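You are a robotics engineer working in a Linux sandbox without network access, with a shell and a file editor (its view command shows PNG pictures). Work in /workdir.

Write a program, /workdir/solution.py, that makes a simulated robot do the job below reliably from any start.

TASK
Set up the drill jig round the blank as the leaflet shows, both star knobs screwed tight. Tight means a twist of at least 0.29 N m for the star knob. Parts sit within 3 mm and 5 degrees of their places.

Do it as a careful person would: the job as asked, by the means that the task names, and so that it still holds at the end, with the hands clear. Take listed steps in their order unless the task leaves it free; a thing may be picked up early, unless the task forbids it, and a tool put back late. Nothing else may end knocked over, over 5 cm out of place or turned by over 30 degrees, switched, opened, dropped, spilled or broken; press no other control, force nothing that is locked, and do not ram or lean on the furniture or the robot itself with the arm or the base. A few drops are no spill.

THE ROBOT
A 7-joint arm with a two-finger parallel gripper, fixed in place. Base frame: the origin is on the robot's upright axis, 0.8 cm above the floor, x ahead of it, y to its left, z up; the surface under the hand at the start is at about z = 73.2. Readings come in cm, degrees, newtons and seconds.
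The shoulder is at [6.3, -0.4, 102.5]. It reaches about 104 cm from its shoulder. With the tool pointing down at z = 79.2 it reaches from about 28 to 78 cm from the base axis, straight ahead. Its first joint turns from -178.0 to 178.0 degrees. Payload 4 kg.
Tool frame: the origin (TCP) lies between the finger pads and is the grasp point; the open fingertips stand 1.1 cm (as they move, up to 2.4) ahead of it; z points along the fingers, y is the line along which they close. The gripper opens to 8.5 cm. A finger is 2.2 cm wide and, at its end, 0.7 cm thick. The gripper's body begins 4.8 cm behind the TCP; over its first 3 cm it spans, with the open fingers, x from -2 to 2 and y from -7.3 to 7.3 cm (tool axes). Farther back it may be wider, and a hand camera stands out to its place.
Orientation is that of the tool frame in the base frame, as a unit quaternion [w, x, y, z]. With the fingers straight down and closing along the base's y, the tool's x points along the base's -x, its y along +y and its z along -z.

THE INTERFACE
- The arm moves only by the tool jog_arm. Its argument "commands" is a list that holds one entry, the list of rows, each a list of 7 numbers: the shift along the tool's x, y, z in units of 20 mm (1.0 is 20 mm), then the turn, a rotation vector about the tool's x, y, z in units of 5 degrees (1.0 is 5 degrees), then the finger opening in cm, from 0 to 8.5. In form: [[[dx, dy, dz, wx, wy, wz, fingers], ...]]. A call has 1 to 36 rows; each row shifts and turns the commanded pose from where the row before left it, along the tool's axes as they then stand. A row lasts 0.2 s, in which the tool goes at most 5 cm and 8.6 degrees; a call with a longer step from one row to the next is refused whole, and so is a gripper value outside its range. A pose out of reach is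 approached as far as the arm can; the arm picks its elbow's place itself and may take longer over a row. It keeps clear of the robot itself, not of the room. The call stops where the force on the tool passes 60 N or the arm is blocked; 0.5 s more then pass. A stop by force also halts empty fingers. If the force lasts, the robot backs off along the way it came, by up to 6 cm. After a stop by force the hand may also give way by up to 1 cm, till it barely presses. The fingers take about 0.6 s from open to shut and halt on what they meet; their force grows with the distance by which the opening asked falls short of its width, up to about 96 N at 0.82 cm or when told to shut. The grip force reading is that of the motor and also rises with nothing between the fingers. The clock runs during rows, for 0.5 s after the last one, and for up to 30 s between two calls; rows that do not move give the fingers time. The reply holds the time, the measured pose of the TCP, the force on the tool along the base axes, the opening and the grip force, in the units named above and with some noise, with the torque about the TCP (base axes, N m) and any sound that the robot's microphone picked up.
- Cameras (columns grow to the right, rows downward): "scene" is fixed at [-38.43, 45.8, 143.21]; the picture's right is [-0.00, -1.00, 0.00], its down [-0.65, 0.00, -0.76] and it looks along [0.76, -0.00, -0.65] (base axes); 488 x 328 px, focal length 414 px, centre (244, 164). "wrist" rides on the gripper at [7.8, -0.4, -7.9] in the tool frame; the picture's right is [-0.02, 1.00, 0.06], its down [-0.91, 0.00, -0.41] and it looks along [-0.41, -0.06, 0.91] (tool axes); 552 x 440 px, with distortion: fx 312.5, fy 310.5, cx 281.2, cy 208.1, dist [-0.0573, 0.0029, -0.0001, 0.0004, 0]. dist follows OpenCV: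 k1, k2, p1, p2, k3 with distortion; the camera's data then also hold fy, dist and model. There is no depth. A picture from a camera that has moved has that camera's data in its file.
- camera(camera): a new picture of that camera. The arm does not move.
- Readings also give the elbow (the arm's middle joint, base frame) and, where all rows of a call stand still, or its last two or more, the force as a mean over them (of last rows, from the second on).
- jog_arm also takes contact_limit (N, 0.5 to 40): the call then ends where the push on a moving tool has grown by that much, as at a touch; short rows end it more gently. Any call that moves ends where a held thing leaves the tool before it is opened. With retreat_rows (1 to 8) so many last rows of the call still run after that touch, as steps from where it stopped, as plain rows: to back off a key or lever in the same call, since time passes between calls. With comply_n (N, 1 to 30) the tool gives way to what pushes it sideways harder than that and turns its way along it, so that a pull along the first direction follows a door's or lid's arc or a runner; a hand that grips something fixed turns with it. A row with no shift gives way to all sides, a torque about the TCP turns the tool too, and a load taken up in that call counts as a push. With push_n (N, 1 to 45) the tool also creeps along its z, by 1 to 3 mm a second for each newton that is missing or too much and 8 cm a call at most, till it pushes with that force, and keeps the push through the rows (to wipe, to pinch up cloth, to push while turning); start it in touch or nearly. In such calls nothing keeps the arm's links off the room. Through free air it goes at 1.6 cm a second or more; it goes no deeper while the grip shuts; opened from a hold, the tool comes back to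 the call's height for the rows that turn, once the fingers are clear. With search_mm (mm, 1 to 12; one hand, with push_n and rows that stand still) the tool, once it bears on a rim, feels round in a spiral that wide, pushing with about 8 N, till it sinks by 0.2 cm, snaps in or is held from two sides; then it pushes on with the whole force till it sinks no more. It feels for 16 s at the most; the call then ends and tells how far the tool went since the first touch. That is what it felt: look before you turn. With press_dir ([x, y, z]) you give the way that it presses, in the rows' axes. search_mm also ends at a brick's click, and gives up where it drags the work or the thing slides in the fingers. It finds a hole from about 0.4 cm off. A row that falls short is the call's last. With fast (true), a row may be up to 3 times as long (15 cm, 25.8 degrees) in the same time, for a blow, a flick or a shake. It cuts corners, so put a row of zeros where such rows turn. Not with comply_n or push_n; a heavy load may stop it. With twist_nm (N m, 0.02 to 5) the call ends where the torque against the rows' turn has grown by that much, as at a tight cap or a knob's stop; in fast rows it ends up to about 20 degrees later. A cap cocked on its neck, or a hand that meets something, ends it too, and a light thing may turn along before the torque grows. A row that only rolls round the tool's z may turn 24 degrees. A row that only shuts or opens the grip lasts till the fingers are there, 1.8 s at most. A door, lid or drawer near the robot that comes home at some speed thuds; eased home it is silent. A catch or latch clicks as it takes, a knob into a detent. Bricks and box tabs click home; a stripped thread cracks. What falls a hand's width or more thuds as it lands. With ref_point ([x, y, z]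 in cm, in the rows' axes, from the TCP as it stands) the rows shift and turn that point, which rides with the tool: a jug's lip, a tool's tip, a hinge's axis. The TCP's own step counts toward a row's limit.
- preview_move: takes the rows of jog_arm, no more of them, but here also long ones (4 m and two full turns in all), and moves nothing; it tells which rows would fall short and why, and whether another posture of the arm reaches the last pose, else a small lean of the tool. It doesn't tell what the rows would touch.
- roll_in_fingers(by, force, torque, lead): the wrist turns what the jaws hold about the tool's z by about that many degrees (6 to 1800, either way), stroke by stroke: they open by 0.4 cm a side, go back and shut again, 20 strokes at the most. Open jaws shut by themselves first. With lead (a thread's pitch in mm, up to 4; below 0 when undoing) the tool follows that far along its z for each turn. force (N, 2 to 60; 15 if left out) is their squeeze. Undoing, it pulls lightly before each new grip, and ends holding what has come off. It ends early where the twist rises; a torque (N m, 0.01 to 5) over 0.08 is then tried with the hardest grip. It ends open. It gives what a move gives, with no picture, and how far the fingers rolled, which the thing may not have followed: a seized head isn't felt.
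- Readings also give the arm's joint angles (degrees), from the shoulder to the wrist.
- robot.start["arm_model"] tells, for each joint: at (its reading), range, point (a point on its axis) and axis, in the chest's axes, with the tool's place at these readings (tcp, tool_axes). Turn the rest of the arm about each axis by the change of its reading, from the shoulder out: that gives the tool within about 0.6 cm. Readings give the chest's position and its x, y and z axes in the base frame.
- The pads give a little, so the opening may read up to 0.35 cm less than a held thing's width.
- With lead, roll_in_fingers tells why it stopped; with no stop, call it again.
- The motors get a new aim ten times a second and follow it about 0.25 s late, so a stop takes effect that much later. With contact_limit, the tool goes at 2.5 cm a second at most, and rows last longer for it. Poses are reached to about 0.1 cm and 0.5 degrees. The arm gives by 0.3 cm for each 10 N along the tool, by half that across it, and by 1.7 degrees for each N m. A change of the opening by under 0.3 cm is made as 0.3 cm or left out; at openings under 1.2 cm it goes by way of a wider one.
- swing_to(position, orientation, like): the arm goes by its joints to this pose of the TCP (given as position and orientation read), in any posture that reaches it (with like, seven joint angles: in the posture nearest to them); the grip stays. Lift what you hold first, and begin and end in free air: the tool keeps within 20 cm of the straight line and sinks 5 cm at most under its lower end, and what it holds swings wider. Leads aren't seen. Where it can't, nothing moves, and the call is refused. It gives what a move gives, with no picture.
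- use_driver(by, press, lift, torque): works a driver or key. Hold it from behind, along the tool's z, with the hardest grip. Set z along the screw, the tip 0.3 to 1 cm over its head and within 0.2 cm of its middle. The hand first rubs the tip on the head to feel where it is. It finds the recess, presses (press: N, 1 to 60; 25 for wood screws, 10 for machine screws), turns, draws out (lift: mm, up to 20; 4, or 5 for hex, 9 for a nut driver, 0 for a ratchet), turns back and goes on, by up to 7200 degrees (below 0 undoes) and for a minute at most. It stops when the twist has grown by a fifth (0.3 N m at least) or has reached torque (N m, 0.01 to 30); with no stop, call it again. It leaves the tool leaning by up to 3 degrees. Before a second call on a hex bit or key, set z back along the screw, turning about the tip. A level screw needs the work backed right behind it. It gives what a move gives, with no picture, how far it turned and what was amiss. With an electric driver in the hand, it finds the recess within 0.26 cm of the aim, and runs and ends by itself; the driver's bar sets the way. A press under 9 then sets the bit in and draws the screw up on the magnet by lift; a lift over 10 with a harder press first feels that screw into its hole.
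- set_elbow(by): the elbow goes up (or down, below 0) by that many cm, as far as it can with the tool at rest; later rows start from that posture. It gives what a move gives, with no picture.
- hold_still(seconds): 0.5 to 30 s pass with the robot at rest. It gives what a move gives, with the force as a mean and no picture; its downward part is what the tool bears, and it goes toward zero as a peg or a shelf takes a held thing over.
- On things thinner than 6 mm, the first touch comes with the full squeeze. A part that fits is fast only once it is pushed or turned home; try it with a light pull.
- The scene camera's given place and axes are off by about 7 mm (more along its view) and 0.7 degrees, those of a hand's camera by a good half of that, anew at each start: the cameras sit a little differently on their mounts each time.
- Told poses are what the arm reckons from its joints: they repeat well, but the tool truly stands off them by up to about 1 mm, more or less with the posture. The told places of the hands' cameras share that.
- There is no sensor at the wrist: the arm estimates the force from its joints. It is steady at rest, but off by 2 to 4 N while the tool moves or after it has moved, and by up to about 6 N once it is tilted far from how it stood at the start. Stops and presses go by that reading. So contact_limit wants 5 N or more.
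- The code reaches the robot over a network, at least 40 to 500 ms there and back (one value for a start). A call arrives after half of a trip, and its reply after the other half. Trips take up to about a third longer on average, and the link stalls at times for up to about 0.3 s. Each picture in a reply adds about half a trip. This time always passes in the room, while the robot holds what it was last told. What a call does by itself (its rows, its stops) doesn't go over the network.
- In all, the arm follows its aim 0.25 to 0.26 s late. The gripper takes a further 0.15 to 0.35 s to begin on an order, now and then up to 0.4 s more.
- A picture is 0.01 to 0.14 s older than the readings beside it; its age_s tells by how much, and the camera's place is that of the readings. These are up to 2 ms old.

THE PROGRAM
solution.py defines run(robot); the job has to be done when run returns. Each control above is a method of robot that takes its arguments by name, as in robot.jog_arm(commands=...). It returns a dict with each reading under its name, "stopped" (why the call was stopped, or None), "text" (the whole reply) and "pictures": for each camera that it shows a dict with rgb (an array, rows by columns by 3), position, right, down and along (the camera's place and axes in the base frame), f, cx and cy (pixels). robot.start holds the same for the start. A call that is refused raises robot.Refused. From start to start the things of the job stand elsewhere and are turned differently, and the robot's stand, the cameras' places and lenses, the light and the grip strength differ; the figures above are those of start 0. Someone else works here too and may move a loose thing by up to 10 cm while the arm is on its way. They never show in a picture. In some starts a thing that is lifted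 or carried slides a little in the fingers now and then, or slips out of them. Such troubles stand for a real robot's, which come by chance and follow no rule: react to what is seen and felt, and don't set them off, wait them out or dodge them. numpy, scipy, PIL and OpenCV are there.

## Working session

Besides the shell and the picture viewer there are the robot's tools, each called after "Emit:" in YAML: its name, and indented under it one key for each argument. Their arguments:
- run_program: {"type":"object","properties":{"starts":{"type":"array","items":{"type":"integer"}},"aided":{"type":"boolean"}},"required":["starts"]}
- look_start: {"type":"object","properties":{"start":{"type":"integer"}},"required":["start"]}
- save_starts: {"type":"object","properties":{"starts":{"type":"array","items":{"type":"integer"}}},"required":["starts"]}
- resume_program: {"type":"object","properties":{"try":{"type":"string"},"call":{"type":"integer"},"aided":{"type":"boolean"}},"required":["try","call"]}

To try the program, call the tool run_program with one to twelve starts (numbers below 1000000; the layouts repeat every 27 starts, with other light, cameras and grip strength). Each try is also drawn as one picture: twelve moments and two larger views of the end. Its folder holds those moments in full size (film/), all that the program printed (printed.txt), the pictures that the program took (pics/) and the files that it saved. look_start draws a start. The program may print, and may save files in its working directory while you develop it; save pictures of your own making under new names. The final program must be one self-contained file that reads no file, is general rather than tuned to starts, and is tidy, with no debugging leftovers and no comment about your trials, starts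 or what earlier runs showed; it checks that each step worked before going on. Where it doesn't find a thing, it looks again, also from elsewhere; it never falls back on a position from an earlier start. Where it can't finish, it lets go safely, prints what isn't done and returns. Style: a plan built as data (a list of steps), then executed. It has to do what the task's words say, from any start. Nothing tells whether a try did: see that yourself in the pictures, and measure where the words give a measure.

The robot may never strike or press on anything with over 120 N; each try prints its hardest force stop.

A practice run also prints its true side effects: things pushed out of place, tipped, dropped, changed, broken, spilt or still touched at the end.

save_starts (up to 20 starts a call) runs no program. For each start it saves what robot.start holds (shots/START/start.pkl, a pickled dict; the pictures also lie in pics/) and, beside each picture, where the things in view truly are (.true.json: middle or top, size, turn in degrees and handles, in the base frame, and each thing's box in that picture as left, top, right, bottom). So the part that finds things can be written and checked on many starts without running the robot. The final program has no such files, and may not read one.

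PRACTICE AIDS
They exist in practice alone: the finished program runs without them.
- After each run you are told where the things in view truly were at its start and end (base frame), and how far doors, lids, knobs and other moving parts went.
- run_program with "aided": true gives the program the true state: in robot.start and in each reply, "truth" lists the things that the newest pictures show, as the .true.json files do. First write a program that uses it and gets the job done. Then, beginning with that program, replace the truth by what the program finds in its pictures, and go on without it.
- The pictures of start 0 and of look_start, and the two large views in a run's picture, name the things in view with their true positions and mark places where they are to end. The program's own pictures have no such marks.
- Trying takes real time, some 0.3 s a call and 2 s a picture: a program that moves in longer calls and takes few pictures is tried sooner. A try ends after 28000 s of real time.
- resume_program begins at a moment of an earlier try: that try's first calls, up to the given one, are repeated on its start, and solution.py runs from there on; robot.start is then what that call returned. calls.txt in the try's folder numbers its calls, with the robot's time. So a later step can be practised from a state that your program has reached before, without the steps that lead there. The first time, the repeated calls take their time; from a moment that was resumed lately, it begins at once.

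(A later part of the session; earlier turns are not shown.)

```bash
cd /workdir && wc -l src/*.py && cat src/a_head.py src/c_arm.py
```

```text
  335 src/a_head.py
  509 src/b_vision.py
  172 src/c_arm.py
  211 src/d_bench.py
  327 src/e_job.py
 1554 total
"""Set up the drill jig round the blank as the leaflet shows, both star knobs screwed tight.

The hand camera is calibrated on the jig base, the table is surveyed, and each step of PLAN is
then fetched, aligned by sight, put in by feel and checked. Units: cm, degrees, N.
"""
from contextlib import suppress
from copy import copy
from dataclasses import dataclass, replace
from functools import cache, cached_property
from itertools import combinations, product

import cv2
import numpy as np
from scipy import ndimage
from scipy.optimize import least_squares
from scipy.spatial.transform import Rotation


@dataclass(frozen=True, eq=False)
class Kind:
    """A part's shape at scale 1; z counts up from its foot."""
    name: str
    tints: tuple        # the ranges of its face's colour, see tint()
    face: float         # height of its broad top face
    drums: tuple = ()   # upright cylinders: x, radius, foot, top
    block: tuple = ()   # length, width, height
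    holes: tuple = ()   # in the face: x, y, radius
    lobes: float = 0    # depth of the six notches round the last drum
    width: float = 0    # between the pads
    low: float = 0      # how far down the fingertips reach
    rest: float = 0     # the height of the stand that it may be kept on


BLUE = ((-2, -.2), (-2, -.1), (-2, 2))
RED = ((.6, 3), (-.4, 3), (-2, 2))
ORANGE = ((.35, .8), (.3, 3), (-.2, 2))
GOLD = ((0, .45), (.4, 4), (-.6, 2))
STEEL = ((-.15, .15), (-.15, .15), (-.4, 2))
DARK = ((-.15, .15), (-.2, .15), (-3, .1))
BLACK = ((-.15, .15), (-.2, .15), (-3, -.65))

BASE = Kind("jig base", BLUE, 1.8, ((-9, .5, 1.8, 7.3), (9, .5, 1.8, 7.3)), (22.4, 9, 1.8),
            ((-5.6, 0, .565), (5.6, 0, .565), (0, -1.7, .565), (0, 1.7, .565)))
BUTTON = Kind("rest button", BLACK, 2.3, ((0, .46, 0, 1.1), (0, .885, 1.1, 2.3)),
              width=1.78, low=1.4)
PIN = Kind("locating pin", STEEL, 2.3, ((0, .48, 0, 1.1), (0, .885, 1.1, 2.3), (0, .38, 2.3, 3.25)),
           width=1.78, low=1.4)
BLANK = Kind("blank", STEEL, 1.2, block=(13.6, 5.4, 1.2), holes=((-5.6, 0, .425), (5.6, 0, .425)),
             width=5.4, low=.25)
SPACER = Kind("spacer", STEEL, 3, ((0, 1.1, 0, 3),), holes=((0, 0, .55),), width=2.2, low=1.4)
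PLATE = Kind("bush plate", ORANGE, 1, block=(21.2, 4, 1),
             holes=((-9, 0, .545), (-4.2, 0, .785), (-1.4, 0, .935),
                    (1.4, 0, .935), (4.2, 0, .785), (9, 0, .545)), width=4, low=.2, rest=1.15)
GOLD_BUSH = Kind("gold bush", GOLD, 2.3, ((0, .73, 0, 1.2), (0, 1.05, 1.2, 2.3)),
                 holes=((0, 0, .28),), width=2.08, low=1.5)
BLACK_BUSH = Kind("black bush", BLACK, 2.3, ((0, .88, 0, 1.2), (0, 1.2, 1.2, 2.3)),
                  holes=((0, 0, .45),), width=2.38, low=1.5)
WASHER = Kind("washer", DARK, .5, ((0, 1.4, 0, .5),), holes=((0, 0, .53),), width=2.8, low=-.2, rest=1.5)
KNOB = Kind("star knob", RED, 2.9, ((0, 1, 0, 1.75), (0, 2.03, 1.75, 2.9)), lobes=.33,
            width=3.96, low=1.55)


@dataclass(frozen=True, eq=False)
class Step:
    """One part put in its place, in the frame of the base at scale 1."""
    panel: int          # the leaflet's picture
    kind: Kind
    seat: tuple         # where the part's foot ends
    entry: float        # how far above the seat it first meets its hole, pin or stud
    push: float = 18    # the force that it may take to go home
    screw: bool = False


PLAN = [
    Step(2, BUTTON, (0, 1.7, .7), 1.1, 30),
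    Step(2, BUTTON, (0, -1.7, .7), 1.1, 30),
    Step(3, PIN, (-5.6, 0, .7), 1.1, 40),
    Step(3, PIN, (5.6, 0, .7), 1.1, 40),
    Step(4, BLANK, (0, 0, 3), 1),
    Step(5, SPACER, (-9, 0, 1.8), 5.5),
    Step(5, SPACER, (9, 0, 1.8), 5.5),
    Step(6, PLATE, (0, 0, 4.8), 2.5),
    Step(7, GOLD_BUSH, (-4.2, 0, 4.6), 1.2, 30),
    Step(7, GOLD_BUSH, (4.2, 0, 4.6), 1.2, 30),
    Step(7, BLACK_BUSH, (-1.4, 0, 4.6), 1.2, 30),
    Step(7, BLACK_BUSH, (1.4, 0, 4.6), 1.2, 30),
    Step(8, WASHER, (-9, 0, 5.8), 1.5),
    Step(8, WASHER, (9, 0, 5.8), 1.5),
    Step(9, KNOB, (-9, 0, 6.3), 1, screw=True),
    Step(9, KNOB, (9, 0, 6.3), 1, screw=True),
]

TABLE_GUESS = 74.0      # only aims the first pictures
WIDE = 8.5              # the gripper's full opening
BEVEL = .04             # by which a round face looks smaller than its drum
TIGHT = .45             # N m; the task asks for 0.29
PITCH = 1.5             # of the studs' thread, mm
UP = np.array([0., 0., 1.])


class Trouble(Exception):
    """A step did not go as it should."""


# ---------------------------------------------------------------- geometry

def wrap(angle, period=360):
    return (angle + period / 2) % period - period / 2


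def turn(vector):
    return Rotation.from_rotvec(vector, degrees=True).as_matrix()


def rot_z(angle):
    c, s = np.cos(np.radians(angle)), np.sin(np.radians(angle))
    return np.array([[c, -s, 0], [s, c, 0], [0, 0, 1]])


def arccos(cosine):
    return np.degrees(np.arccos(np.clip(cosine, -1, 1)))


def heading(vector):
    return np.degrees(np.arctan2(vector[1], vector[0]))


def norm(vectors):
    return np.linalg.norm(vectors, axis=-1)


def tip_reach(opening):
    """How far the fingertips stand ahead of the TCP."""
    return 1.1 + 5.5 * (np.sqrt(1 - ((opening / 2 - .5) / 5.715) ** 2) - .754)


def ring(centre, radius, lobes=0.):
    """Points of a level circle, each followed by its tangent."""
    a = np.linspace(0, 2 * np.pi, int(12 + 24 * radius), endpoint=False)
    out = np.stack([np.cos(a), np.sin(a), 0 * a], 1)
    r = radius - lobes * (1 - np.cos(6 * a[:, None])) / 2
    along = r * np.cross(UP, out) - 3 * lobes * np.sin(6 * a[:, None]) * out
    return np.hstack([centre + r * out, along / norm(along)[:, None]])


def segment(a, b, gap=.3):
    """Points of a straight edge, each followed by its tangent."""
    a, b = np.array(a, float), np.array(b, float)
    count = max(2, int(norm(b - a) / gap))
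    share = (np.arange(count)[:, None] + 1) / (count + 1)
    return np.hstack([a + (b - a) * share, np.tile((b - a) / norm(b - a), (count, 1))])


def slab(start, way, low, high):
    """Where lines enter and leave the space between two planes."""
    way = np.where(np.abs(way) < 1e-9, 1e-9, way)
    a, b = (low - start) / way, (high - start) / way
    return np.minimum(a, b), np.maximum(a, b)


@dataclass
class Pose:
    """A place and attitude of the tool."""
    at: np.ndarray
    axes: np.ndarray

    def world(self, points):
        return self.at + points @ self.axes.T

    def local(self, points):
        return (points - self.at) @ self.axes

    def raised(self, height):
        return Pose(self.at + height * UP, self.axes)

    def backed(self, distance):
        return Pose(self.at - distance * self.axes[:, 2], self.axes)

    def take(self, body):
        """A body of the room in the tool's frame."""
        return replace(body, at=self.local(body.at), axes=self.axes.T @ body.axes)

    def carry(self, body):
        """A body of the tool's frame in the room."""
        return replace(body, at=self.world(body.at), axes=self.axes @ body.axes)


@dataclass(eq=False)
class Body:
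    """A part at some place."""
    kind: Kind
    at: np.ndarray
    axes: np.ndarray
    scale: float
    match: float = 0.   # the share of its outline that the pictures confirm

    @property
    def yaw(self):
        return heading(self.axes[:, 0])

    @property
    def tip(self):
        """Its angle from upright."""
        return round(arccos(self.axes[2, 2]), 1)

    @property
    def size(self):
        """How far it reaches from its middle."""
        return norm(self.skin() - self.middle).max()

    @property
    def top(self):
        return self.world(self.kind.face * UP)

    @property
    def middle(self):
        return self.world(self.kind.face / 2 * UP)

    @property
    def width(self):
        return self.kind.width * self.scale

    @property
    def opening(self):
        """The opening of the fingers that go round it."""
        return self.width + 1.3

    def world(self, points):
        return self.at + self.scale * np.asarray(points, float) @ self.axes.T

    def local(self, points):
        return (points - self.at) @ self.axes / self.scale

    def posed(self, middle, axes):
        return replace(self, at=middle - self.scale * self.kind.face / 2 * axes[:, 2], axes=axes)

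    def moved(self, change, frame):
        """The body shifted, turned about the middle of its face and scaled, in a frame's axes."""
        axes, scale = turn(frame @ change[3:6]) @ self.axes, self.scale + change[6]
        at = self.top + frame @ change[:3] - scale * self.kind.face * axes[:, 2]
        return replace(self, at=at, axes=axes, scale=scale)

    def face_edges(self):
        kind = self.kind
        edges = [ring((x, y, kind.face), r) for x, y, r in kind.holes]
        edges += [ring((x, 0, top), r - BEVEL, kind.lobes) for x, r, _, top in kind.drums if top == kind.face]
        if kind.block:
            corners = np.array([[-.5, -.5, 1], [.5, -.5, 1], [.5, .5, 1], [-.5, .5, 1]]) * kind.block
            edges += [segment(corners[i - 1], corners[i], .5) for i in range(4)]
        return np.vstack(edges)

    def skin(self):
        """Points on its edges and broad faces, in the room."""
        kind = self.kind
        points = [ring((x, 0, z), r)[::2, :3] for x, r, foot, top in kind.drums for z in (foot, top)]
        if kind.block:
            length, width, height = kind.block
            points.append(list(product(np.linspace(-length / 2, length / 2, int(1.3 * length)),
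                                       np.linspace(-width / 2, width / 2, int(1.3 * width)), (0, height))))
        return self.world(np.vstack(points))

    def outline(self, eye):
        """The edges that show from an eye point, in the body's own frame."""
        edges = [self.face_edges()]
        if not self.kind.block:
            edges += [ring((0, 0, 0), r) for _, _, r in self.kind.holes]
        for x, r, foot, top in () if self.kind.block else self.kind.drums:
            lobes = self.kind.lobes if top == self.kind.face else 0
            edges.append(ring((x, 0, top if top > self.kind.face else foot), r, lobes))
            sight = self.local(eye) - [x, 0, 0]
            if norm(sight[:2]) > 3 * r and not lobes:
                for side in (-1, 1):
                    out = r * rot_z(heading(sight) + side * np.degrees(np.arccos(r / norm(sight[:2]))))[:, 0]
                    edges.append(segment(out + [x, 0, foot], out + [x, 0, top], .2))
        edges = np.vstack(edges)
        rays = self.local(eye) - edges[:, :3]
        spread = np.diff(np.cumsum(norm(np.cross(rays, edges[:, 3:])) / norm(rays)).round(), prepend=0) > 0
        return edges[spread & ~self.hides(self.world(edges[:, :3]), eye, -.02)]

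    def hides(self, points, eye, margin):
        """Which points the body, grown by a margin, hides from an eye point."""
        start = self.local(points)
        way = self.local(eye) - start
        hidden = np.zeros(len(start), bool)
        if self.kind.block:
            size = np.array(self.kind.block)
            near, far = slab(start, way, size * [-.5, -.5, 0] - margin, size * [.5, .5, 1] + margin)
            hidden |= np.maximum(near.max(1), 0) < np.minimum(far.min(1), 1)
        for x, r, foot, top in self.kind.drums:
            r += margin - (self.kind.lobes if margin < 0 and top == self.kind.face else 0)
            flat, speed = start[:, :2] - [x, 0], (way[:, :2] ** 2).sum(1) + 1e-9
            closest = -(flat * way[:, :2]).sum(1) / speed
            half = np.sqrt(np.maximum(closest ** 2 - ((flat ** 2).sum(1) - r * r) / speed, 0))
            near, far = slab(start[:, 2], way[:, 2], foot - margin, top + margin)
            hidden |= np.maximum(near, closest - half).clip(0) < np.minimum(far, closest + half).clip(None, 1)
        return hidden

    def distance(self, points):
        """How far points lie outside the body."""
        p = self.local(points)
        gaps = [np.maximum(norm(p[..., :2] - [x, 0]) - r, np.maximum(p[..., 2] - top, foot - p[..., 2]))
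                for x, r, foot, top in self.kind.drums]
        if self.kind.block:
            half = np.array(self.kind.block) / 2
            gaps.append((np.abs(p - half * UP) - half).max(-1))
        return self.scale * np.min(gaps, 0)

    def cuts(self, other):
        """Whether another body lies partly inside this one, other than in a hole."""
        points = other.skin()
        inside = self.distance(points) < -.35
        for x, y, r in self.kind.holes:
            inside &= norm(self.local(points)[:, :2] - [x, y]) > r + .2
        return inside.sum() > 3


@dataclass
class Leaflet:
    """The leaflet's wedge: x points behind its lower edge, y along it from the middle."""
    at: np.ndarray
    axes: np.ndarray
    half: float

    def grid(self, ups, sides):
        """Points on its face, which leans back."""
        return self.at + np.array([[[.51 * up, side, .86 * up] for side in sides] for up in ups]) @ self.axes.T

    @cached_property
    def points(self):
        """Points all over its face and its two side walls."""
        face = self.grid(np.arange(0, 34, 1.3), np.linspace(-self.half, self.half, 34))
        walls = [edge - drop * UP for edge in face[:, [0, -1]] for drop in np.arange(1.3, edge[0, 2] - self.at[2], 1.3)]
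        return np.vstack([*face, *walls])


# ---------------------------------------------------------------- the arm

WRIST = ((3.9, -7.5), (4.8, -13))   # its radius behind a z of the tool
BUMPS = (((8.3, 0, -9), 3), ((6, 3, -13.5), 2.4), ((6, -3, -13.5), 2.4), ((-3.6, 0, -9.3), 2.8))  # balls round the cameras and a plug


def hand_axes(azimuth, tilt=0., lean=0.):
    """Fingers down, the camera toward the azimuth; tilt swings the fingers that way, lean across it."""
    return Rotation.from_euler("ZYX", [azimuth, -tilt, lean + 180], degrees=True).as_matrix()


def hand_angles(axes):
    azimuth, pitch, roll = Rotation.from_matrix(axes).as_euler("ZYX", degrees=True)
    return np.array([azimuth, -pitch, wrap(roll - 180)])


def hand_boxes(opening):
    """The gripper as boxes in the tool's frame: half their size in x and y, and their front in z."""
    pad, tip = opening / 2, tip_reach(opening)
    return ((1.1, pad + .75, tip), (1.1, pad + 1.4, tip - .8), (1.1, pad + 2.2, tip - 2.2),
            (2, pad + 3.2, tip - 3.6), (2, pad / 2 + 5.2, -3.6), (2, pad / 4.5 + 6.4, -5))


@cache
def hand_skin(opening):
    """Points on the hand, in the tool's frame."""
    points = [[i * x, j * y, z] for x, y, z in hand_boxes(opening) for i in (-1, 0, 1) for j in (-1, 1)]
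    rings = [ring(z * UP, radius) for radius, z in WRIST]
    rings += [ring(centre + size * np.sin(a) * UP, size * np.cos(a)) for centre, size in BUMPS for a in (.2, .8)]
    return np.vstack([points, np.vstack(rings)[::7, :3]])


def hand_gaps(pose, points, opening, width=None):
    """How far points are from the hand, with its fingers anywhere between an opening and a width."""
    p = pose.local(points)
    x, y, z = np.abs(p[:, 0]), np.abs(p[:, 1]), p[:, 2]
    between = np.minimum((width or opening) / 2 - y, z + 5)
    gaps = [np.max([x - half, y - far, z - front, -8.8 - z, between], 0) for half, far, front in hand_boxes(opening)]
    gaps += [np.maximum(np.hypot(x, y) - radius, z - front) for radius, front in WRIST]
    return np.min(gaps + [norm(p - centre) - size for centre, size in BUMPS], 0)


class Arm:
    """Moves the tool and keeps what it holds, in the tool's frame."""

    def __init__(self, robot):
        self.robot, self.held, self.fingers = robot, None, WIDE
        self.note(robot.start)
        self.mount = Mount(robot.start, robot.start["pictures"]["wrist"])
        model = robot.start["arm_model"]
        joints = np.array(model["point"])
        self.shoulder = np.array([*joints[0, :2], joints[1, 2]]) + robot.start["chest position"]
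        self.upper, self.fore, self.hand = norm(np.diff([*joints[1::2], model["tcp"]], axis=0))

    def note(self, reading):
        self.pose, self.opening, self.joints = tool_pose(reading), reading["opening"], reading["joint angles"]
        if self.held and (self.opening < self.held.width - .7 or "left the tool" in reading["text"]):
            name, self.held = self.held.kind.name, None
            raise Trouble(f"the {name} left the fingers")
        return reading

    def bearing(self, point):
        return heading(point - self.shoulder)

    def overreach(self, pose):
        return norm(pose.backed(self.hand).at - self.shoulder) - (self.upper + self.fore - .8)

    def twist(self, pose):
        """How far the camera is turned from pointing away from the robot."""
        return wrap(heading(pose.axes[:, 0]) - self.bearing(pose.at))

    def cramp(self, pose):
        """By how many degrees a joint would go too far, or the wrist be too straight, with the elbow up."""
        wrist = pose.backed(self.hand).at - self.shoulder
        upper, fore, span = self.upper, self.fore, norm(wrist)
        shoulder = arccos(wrist[2] / span) - arccos((upper ** 2 + span ** 2 - fore ** 2) / (2 * upper * span))
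        elbow = arccos((span ** 2 - upper ** 2 - fore ** 2) / (2 * upper * fore))
        under, _, forearm = (rot_z(heading(wrist)) @ turn([0, shoulder + elbow, 0])).T @ pose.axes
        return max(6 - shoulder, elbow - 139, arccos(forearm[2]) - 111, arccos(under[2]) - 84, abs(heading(forearm)) - 150)

    def reaches(self, pose, rise=0.):
        near = max(self.overreach(pose), self.overreach(pose.raised(rise))) <= 0
        return near and abs(self.twist(pose)) < 125 and self.cramp(pose) < -5

    def within_reach(self, pose):
        """The pose, tilted less and drawn toward the robot as far as need be."""
        while self.cramp(pose) > 0 and pose.axes[2, 2] > -.99:
            pose = Pose(pose.at, turn(2 * np.cross(UP, pose.axes[:, 2])) @ pose.axes)
        while self.overreach(pose) > 0:
            pose = Pose(pose.at - .2 * rot_z(self.bearing(pose.at))[:, 0], pose.axes)
        return pose

    def path(self, goals, stride):
        """Poses a row apart that lead through the goals, turning the way that the last joint allows."""
        def numbers(pose):
            azimuth = self.bearing(pose.at) + middle + wrap(self.twist(pose) - middle)
            return np.array([*pose.at, azimuth, *hand_angles(pose.axes)[1:]])

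        middle, poses = np.clip(wrap(self.twist(self.pose) - self.joints[6]), -40, 40), [self.pose]
        for goal in goals:
            a, b = numbers(poses[-1]), numbers(goal)
            count = int(max(norm((b - a)[:3]) / stride, np.abs(b - a)[3:].sum() / 8.2)) + 1
            poses += [Pose(x[:3], hand_axes(*x[3:])) for x in np.linspace(a, b, count + 1)[1:]]
        return poses

    def jog(self, rows, **options):
        rows = [[*map(float, row), float(self.fingers)] for row in rows]
        return self.note(self.robot.jog_arm(commands=[rows], **options))

    def follow(self, goals, stride, **options):
        """Go through poses; tell why the tool was stopped, if it was."""
        poses = self.path(goals, stride)
        rows = [[*a.local(b.at) / 2, *Rotation.from_matrix(a.axes.T @ b.axes).as_rotvec(degrees=True) / 5]
                for a, b in zip(poses, poses[1:])]
        stops = (self.jog(rows[first:first + 36], **options)["stopped"] for first in range(0, len(rows), 36))
        return next(filter(None, stops), None)

    def move(self, *goals, stride=4.):
        """Go through poses in free air. After a push the arm's aim lies deeper than the tool, which takes a second go."""
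        for rest in (goals, goals[-1:]):
            stopped = self.follow(rest, stride)
            if stopped:
                raise Trouble(f"the arm {stopped}")
            if not .4 < norm(self.pose.at - goals[-1].at) < 4.5:
                break
        if norm(self.pose.at - goals[-1].at) > .7:
            raise Trouble("the arm fell short of its goal")

    def touches(self, goal, force, stride=.14):
        """Go to a pose; tell whether a push of that force ended the move."""
        stride = max(stride, norm(goal.at - self.pose.at) / 35)
        return bool(self.follow([goal], stride, contact_limit=force))

    def lower(self, height, force, stride=.14):
        """Go straight down to a height, or till the push has grown to a force."""
        self.touches(self.pose.raised(height - self.pose.at[2]), force, stride)

    def bear_down(self, height, force):
        """Press on something at about a height. The arm gives upward and outward, so it aims the other way."""
        give = force / 11 * (UP + .07 * rot_z(self.bearing(self.pose.at))[:, 0])
        self.touches(Pose(np.array([*self.pose.at[:2], height]) - give, self.pose.axes), force)

    def rise(self, distance, stride=1.5):
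        self.move(self.within_reach(self.pose.raised(distance)), stride=stride)

    def push(self, force, rows, **options):
        """Press straight down during rows."""
        return self.jog(rows, push_n=force, press_dir=(-UP @ self.pose.axes).tolist(), **options)

    def right_elbow(self):
        """Bring the elbow back up if it has wandered sideways."""
        if abs(self.joints[2]) > 30:
            with suppress(self.robot.Refused):
                self.note(self.robot.set_elbow(by=30))

    def grip(self, opening):
        self.fingers = min(opening, WIDE)
        self.jog(np.zeros((1, 6)))

    def release(self):
        self.held = None
        self.grip(self.opening + 1.1)

    def look(self):
        return View(self.robot.camera(camera="wrist")["pictures"]["wrist"], self.mount, self.opening)

    def viewpoint(self, target, distance, azimuth, tilt):
        """The pose whose camera has a point in the middle of its picture."""
        axes = hand_axes(azimuth, tilt)
        return Pose(target - axes @ (distance * self.mount.axes[:, 2] + self.mount.at), axes)
```

```bash
cd /workdir && cat src/e_job.py
```

```text
# ---------------------------------------------------------------- the work

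def top_grips(part, level):
    """Poses of the tool, with their cost, that take a part from its upper side."""
    kind = part.kind
    for azimuth, tilt, lean, slide in product(range(0, 360, 180 if kind.block else 6), range(-16 * bool(part.tip), 53, 4),
                                              (0, -4, 4) if kind.block else (0,), (0, 3) if kind.block else (0,)):
        axes = part.axes @ hand_axes(azimuth, tilt, lean)
        spot = part.world(kind.low * UP - slide * rot_z(azimuth)[:, 0])
        pose = Pose(spot - axes @ [-min(tilt, 15) / 30, 0, tip_reach(part.width)], axes)
        short = max(0, level + .12 - pose.world(hand_skin(part.width))[:, 2].min())
        yield abs(tilt) + 4 * abs(lean) + 3 * slide, pose.raised(short)


def side_grips(part, level):
    """Poses of the tool, with their cost, that take a toppled round part by its head."""
    _, _, foot, top = max(part.kind.drums, key=lambda drum: drum[1])
    head = part.world(max((foot + top) / 2, top - 1) * UP)
    for azimuth, tilt in product(heading(part.axes[2]) + np.arange(0, 360, 10), range(24, 337, 4)):
        axes = part.axes @ hand_axes(azimuth, tilt)
        if axes[2, 2] < -.3 and abs(axes[2, 1]) < .55:
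            for depth, side in product((.9, .7, .55, .45, .35, .26), (0, .5, -.5, 1, -1)):
                pose = Pose(head - axes @ [side * (1.1 - depth), 0, tip_reach(part.width) - depth], axes)
                if min(pose.world(hand_skin(gap))[:, 2].min() for gap in (part.width, part.opening)) > level + .12:
                    yield arccos(-axes[2, 2]) / 3 + 30 * abs(axes[2, 1]) - 15 * depth, pose


class Fitter:
    """Carries out the steps of the plan."""

    def __init__(self, robot):
        self.arm = Arm(robot)
        self.bench = Bench(self.arm)

    def best_pose(self, options, part, rise, least, extra=lambda pose: 0):
        """The cheapest of (cost, pose) options round a part, counting the room for the hand; or None."""
        arm, rated, best = self.arm, [], (np.inf, None)
        points = self.bench.obstacles(part.at, skip=part)
        points = points[points[:, 2] > part.skin()[:, 2].min() + (-.3 if part.tip else max(part.kind.low, 0) + .3)]
        clutter = self.bench.clutter
        clutter = clutter[(norm(clutter - part.at) < 16) & (clutter[:, 2] > self.bench.level + 1)]
        for cost, pose in options:
            gap = hand_gaps(pose, points, part.opening, part.width).min(initial=9) if arm.reaches(pose, rise) else -9
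            if gap > least:
                crowding = 25 * max(0, .9 - gap) ** 2 + 1.2 * np.sqrt(np.sum(hand_gaps(pose, clutter, part.opening) < .3))
                rated.append((cost + crowding + abs(arm.twist(pose)) / 30, pose))
        for cost, pose in sorted(rated, key=lambda option: option[0]):
            if cost < best[0]:
                best = min(best, (cost + extra(pose), pose), key=lambda option: option[0])
        return best[1]

    def placing(self, held, target, rise, extra=lambda pose: 0):
        """The best pose of the tool that holds a part at a target, turned round the upright as its shape allows."""
        options = []
        for spin in range(0, 360, 180 if held.kind.block else 15):
            axes = rot_z(spin) @ target.axes @ held.axes.T
            options.append((0, Pose(target.middle - axes @ held.middle, axes)))
        return self.best_pose(options, target, rise, .1, extra)

    def fits_in(self, held, step):
        """Whether a part held this way can go straight to its seat."""
        most = 6 if step.screw else 34 if held.kind.block else 18
        return 180 - held.tip < most and self.placing(held, self.bench.seat(step), step.entry + 1) is not None

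    @staticmethod
    def resting(held):
        """The attitude in which a held part can be put on the table: upright, else lying; or None."""
        sideways = turn([0, 90, 0]) @ rot_z(-heading(held.axes[2]))
        for axes in [np.eye(3)] if held.kind.block else [np.eye(3), sideways]:
            up = axes[2] @ held.axes.T
            fall = .7 if held.kind is WASHER or axes is sideways else -.05
            if min(held.skin() @ up) < min(hand_skin(held.width) @ up) + fall and up[2] < -.35:
                return axes
        return None

    def pick(self, part, step):
        """Take a loose part, by the grip that needs the fewest changes on the way to its seat."""
        def detour(pose):
            held = pose.take(part)
            if self.fits_in(held, step):
                return 0
            axes = self.resting(held)
            if axes is None:
                return np.inf
            return (20 if axes[2, 2] > .5 else 80) + .7 * max(0, arccos(-axes[2] @ held.axes[2]) - 45)

        arm, bench = self.arm, self.bench
        grips = top_grips if part.tip < 40 or part.kind.block else side_grips
        pose = self.best_pose(grips(part, bench.level), part, 3, -.1 if part.tip else -.3, detour)
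        if not pose:
            raise Trouble(f"the {part.kind.name} cannot be reached")
        arm.fingers = WIDE if part.kind.block else part.opening + 1
        bench.travel(arm.within_reach(pose.raised(4.5)))
        seen = bench.refind(part, arm.look())
        bench.loose.remove(part)
        if not seen:
            raise Trouble(f"the {part.kind.name} is not where it was")
        change = rot_z(wrap(seen.yaw - part.yaw, 180) if part.kind.block else 0)
        pose = Pose(seen.at + change @ (pose.at - part.at), change @ pose.axes)
        arm.fingers = seen.opening
        arm.move(pose.raised(2.4), stride=1.5)
        if arm.touches(pose, 12, stride=.4) and arm.pose.at[2] > pose.at[2] + .3:
            raise Trouble(f"the fingers met something on their way to the {part.kind.name}")
        self.close_on(seen)

    def close_on(self, part):
        """Shut the fingers, which centre the part and square it to the pads."""
        arm = self.arm
        arm.grip(0)
        if not -.45 < arm.opening - part.width < .3:
            raise Trouble(f"the fingers missed the {part.kind.name}")
        held = arm.pose.take(part)
        across = held.axes[:, 1] if part.kind.block else [0, 1, 0] - held.axes[1, 2] * held.axes[:, 2]
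        square = np.degrees(np.cross(across * np.sign(across[1]) / norm(across), [0, 1, 0]))
        arm.held = held.moved(np.array([0, -held.top[1], 0, *square, 0]), np.eye(3))

    def set_down(self):
        """Put the held part on a free spot: upright if the grip allows, else lying square to the robot."""
        def awkwardness(pose):
            points = pose.world(np.vstack([hand_skin(held.opening), held.skin()]))
            if np.any(relief(points) > np.maximum(points[:, 2] - .3, bench.level)):
                return np.inf
            askew = abs(abs(wrap(heading(pose.carry(held).axes[:, 2]) - arm.bearing(pose.at))) - 110) * bool(target.tip)
            return askew if askew < 30 else np.inf

        arm, bench, held = self.arm, self.bench, self.arm.held
        axes, relief = self.resting(held), bench.relief(.5)
        for spot in bench.free_spots(held.size):
            target = held.posed(spot, np.eye(3) if axes is None else axes)
            if held.kind.block:
                target = held.posed(spot, rot_z(arm.bearing(spot)))
            target.at[2] += bench.level - target.skin()[:, 2].min()
            pose = self.placing(held, target, 3, awkwardness)
            if pose:
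                break
        else:
            raise Trouble(f"there is no free spot for the {held.kind.name}")
        bench.carry(pose.raised(1))
        arm.lower(pose.at[2] - .3, 6, stride=.1)
        arm.release()
        arm.rise(4, stride=1)
        part = bench.inspect(pose.carry(held)) if target.tip else pose.carry(held)
        if part.match > .45:
            bench.loose.append(part)

    def see_held(self, view):
        """Find how the part sits in the fingers. Only a large part shows how far it has slid down."""
        held = view.tool.carry(self.arm.held)
        block, lobes = held.kind.block, held.kind.lobes
        slack = [.5, .06, .4, .3, 4, .7] if block else [.4, .05, 0, 0, 0, 4 * bool(lobes)]
        tries = [fit(replace(held, at=held.at + view.tool.axes @ [x, 0, z]), [view], slack,
                     (12, 7, 4, 2) if block else (8, 5, 3, 2), frame=view.tool.axes)
                 for x in (0, -.45, .45) for z in ((0, .4, .8) if block else (0,))]
        best = max(tries, key=lambda body: body.match - norm(body.at - held.at) / 10)
        if best.match > .35:
            self.arm.held = view.tool.take(best)

    def aligned(self, target):
        """The nearest pose of the tool with the held part upright in a target's place."""
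        held = self.arm.pose.carry(self.arm.held)
        lean = np.degrees(np.cross(held.axes[:, 2], UP))
        change = turn(lean * (norm(lean) > (0 if held.kind.block else 2)))
        if held.kind.block:
            change = rot_z(wrap(target.yaw - held.yaw, 180)) @ change
        return Pose(target.at + change @ (self.arm.pose.at - held.at), change @ self.arm.pose.axes)

    def insert(self, step):
        """Bring the held part over its seat, feel it in and push it home."""
        arm, bench = self.arm, self.bench
        entry = step.entry * bench.base.scale
        pose = self.placing(arm.held, bench.seat(step), entry + 1)
        if not pose:
            raise Trouble(f"the {step.kind.name} cannot be put in as it is held")
        bench.carry(pose.raised(entry + 1))
        for attempt in range(5):
            view = arm.look()
            self.see_held(view)
            bench.track_jig(view)
            goal = self.aligned(bench.seat(step))
            rim = goal.at[2] + entry
            arm.move(goal.raised(entry + .8), stride=1)
            arm.lower(rim - min(entry, 1.2), 8)
            if arm.pose.at[2] > rim + .25 and not step.kind.block and not attempt:
                arm.held.at += (arm.pose.at[2] - rim) * UP
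            elif step.screw:
                if self.start_thread():
                    return
            else:
                if arm.pose.at[2] > rim - .28:
                    arm.push(10, np.zeros((4, 6)), search_mm=3 + attempt)
                if arm.pose.at[2] < rim - (.05 if attempt > 1 else .2):
                    arm.bear_down(goal.at[2], step.push)
                if arm.pose.at[2] < goal.at[2] + .55:
                    return
            arm.rise(rim + 1 - arm.pose.at[2], stride=.6)
        raise Trouble(f"the {step.kind.name} does not go in")

    def start_thread(self):
        """Turn the held knob onto its stud; tell whether it then resists a light pull."""
        arm = self.arm
        arm.push(8, np.tile([0, 0, 0, 0, 0, 2.], (min(20, int(arm.joints[6] + 165) // 10), 1)))
        arm.rise(.1)
        return arm.touches(arm.pose.raised(.9), 5, stride=.06)

    def tighten(self, step):
        """Screw the knob on its stud down till it is tight."""
        arm, seat = self.arm, self.bench.seat(step)
        for _ in range(6):
            if not arm.held:
                tips = seat.world((step.kind.low + .2) * UP)
                arm.touches(Pose(tips, arm.pose.axes).backed(tip_reach(seat.width)), 12, stride=.5)
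            arm.held = None
            reading = arm.note(arm.robot.roll_in_fingers(by=1080, force=20, torque=TIGHT, lead=PITCH))
            arm.fingers = arm.opening
            if "rose to the torque" in reading["text"]:
                return
        raise Trouble("the star knob does not get tight")

    def press(self, step):
        """Press a part that stands proud home with the fingertips."""
        arm, seat = self.arm, self.bench.seat(step)
        arm.grip(1.45 * seat.scale if step.kind in (SPACER, WASHER) else 0)
        pose = Pose(np.array([*seat.at[:2], seat.skin()[:, 2].max()]), arm.pose.axes).backed(tip_reach(arm.opening))
        arm.move(pose.raised(step.entry + .5), stride=1)
        arm.bear_down(pose.at[2], 40)
        arm.rise(1)
        arm.fingers = seat.opening

    def proud(self, step):
        """Rise, and tell how high a part stands over its seat."""
        self.arm.rise(max(step.entry, 2) + 2)
        view = self.arm.look()
        self.bench.track_jig(view)
        seat = self.bench.seat(step)
        tries = [fit(replace(seat, at=seat.at + height * UP, axes=rot_z(seat.yaw + spin)), [view],
                     [.04, .04, .4, 0, 0, 10 if seat.kind.lobes else .3], (6, 4, 2), self.bench.jig())
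                 for height in np.arange(0, min(step.entry, 2) + .1, .3)
                 for spin in range(0, 60 if seat.kind.lobes else 1, 15)]
        best = max(tries, key=lambda body: body.match)
        if best.match < .45 or norm((best.at - seat.at)[:2]) > .3:
            raise Trouble(f"the {step.kind.name} is not in its seat")
        return best.at[2] - seat.at[2]

    def on_seat(self, part, step):
        """Whether a loose part happens to stand in a step's seat, or right over it."""
        seat = self.bench.seat(step)
        askew = max(part.tip, abs(wrap(part.yaw - seat.yaw, 180))) > 3 if part.kind.block else 18 < part.tip < 162
        return part.kind is step.kind and not askew and norm((part.middle - seat.at)[:2]) < .35

    def hover(self, step):
        """Bring the open fingers over a seat."""
        seat = self.bench.seat(step)
        pose = self.best_pose(top_grips(seat, self.bench.level), seat, 1, -.3)
        if not pose:
            raise Trouble(f"the seat of the {step.kind.name} cannot be reached")
        self.arm.fingers = seat.opening
        self.bench.travel(pose.raised(1))

    def fetch(self, step):
        """Get a part for a step into a grip that suits its seat, or else hover over the one that is there."""
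        arm, bench = self.arm, self.bench
        for _ in range(6):
            parts = [body for body in bench.loose if body.kind is step.kind
                     and not any(self.on_seat(body, other) for other in PLAN if other is not step)]
            if not parts:
                raise Trouble(f"no {step.kind.name} is in sight")
            part = min(parts, key=lambda body: (not self.on_seat(body, step), not body.tip, bench.base.distance(body.at)))
            if self.on_seat(part, step):
                bench.loose.remove(part)
                self.hover(step)
                return
            self.pick(part, step)
            if self.fits_in(arm.held, step):
                return
            self.set_down()
        raise Trouble(f"no grip suits the {step.kind.name}")

    def attempt(self, step):
        self.fetch(step)
        if self.arm.held:
            self.insert(step)
        if step.screw:
            self.tighten(step)
        elif self.arm.held:
            self.arm.release()
        for _ in range(3):
            height = self.proud(step)
            if height < .2:
                return
            (self.tighten if step.screw else self.press)(step)
        raise Trouble(f"the {step.kind.name} stands {height:.1f} cm proud")

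    def let_go(self):
        """Put down whatever is held and lift the open hand clear."""
        arm = self.arm
        for _ in range(2):
            with suppress(Trouble, arm.robot.Refused):
                if arm.held:
                    self.set_down()
        with suppress(Trouble, arm.robot.Refused):
            if arm.fingers == 0:
                arm.release()
            arm.rise(max(0, self.bench.level + 18 - arm.pose.at[2]), stride=2)

    def carry_out(self, step):
        """Do a step; after a trouble, look the table over and try again."""
        for again in range(6):
            try:
                if again or not self.bench.table:
                    self.bench.survey()
                self.attempt(step)
                self.bench.done.append(step)
                return True
            except (Trouble, self.arm.robot.Refused) as trouble:
                print(f"Picture {step.panel} of the leaflet: {trouble}.")
                self.let_go()
        return False


def run(robot):
    fitter = Fitter(robot)
    for step in PLAN:
        if not fitter.carry_out(step):
            print("Stopped. Not fitted:", ", ".join(left.kind.name for left in PLAN[PLAN.index(step):]))
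            return
    fitter.let_go()
    print("The jig is set up and both knobs are tight.")
```

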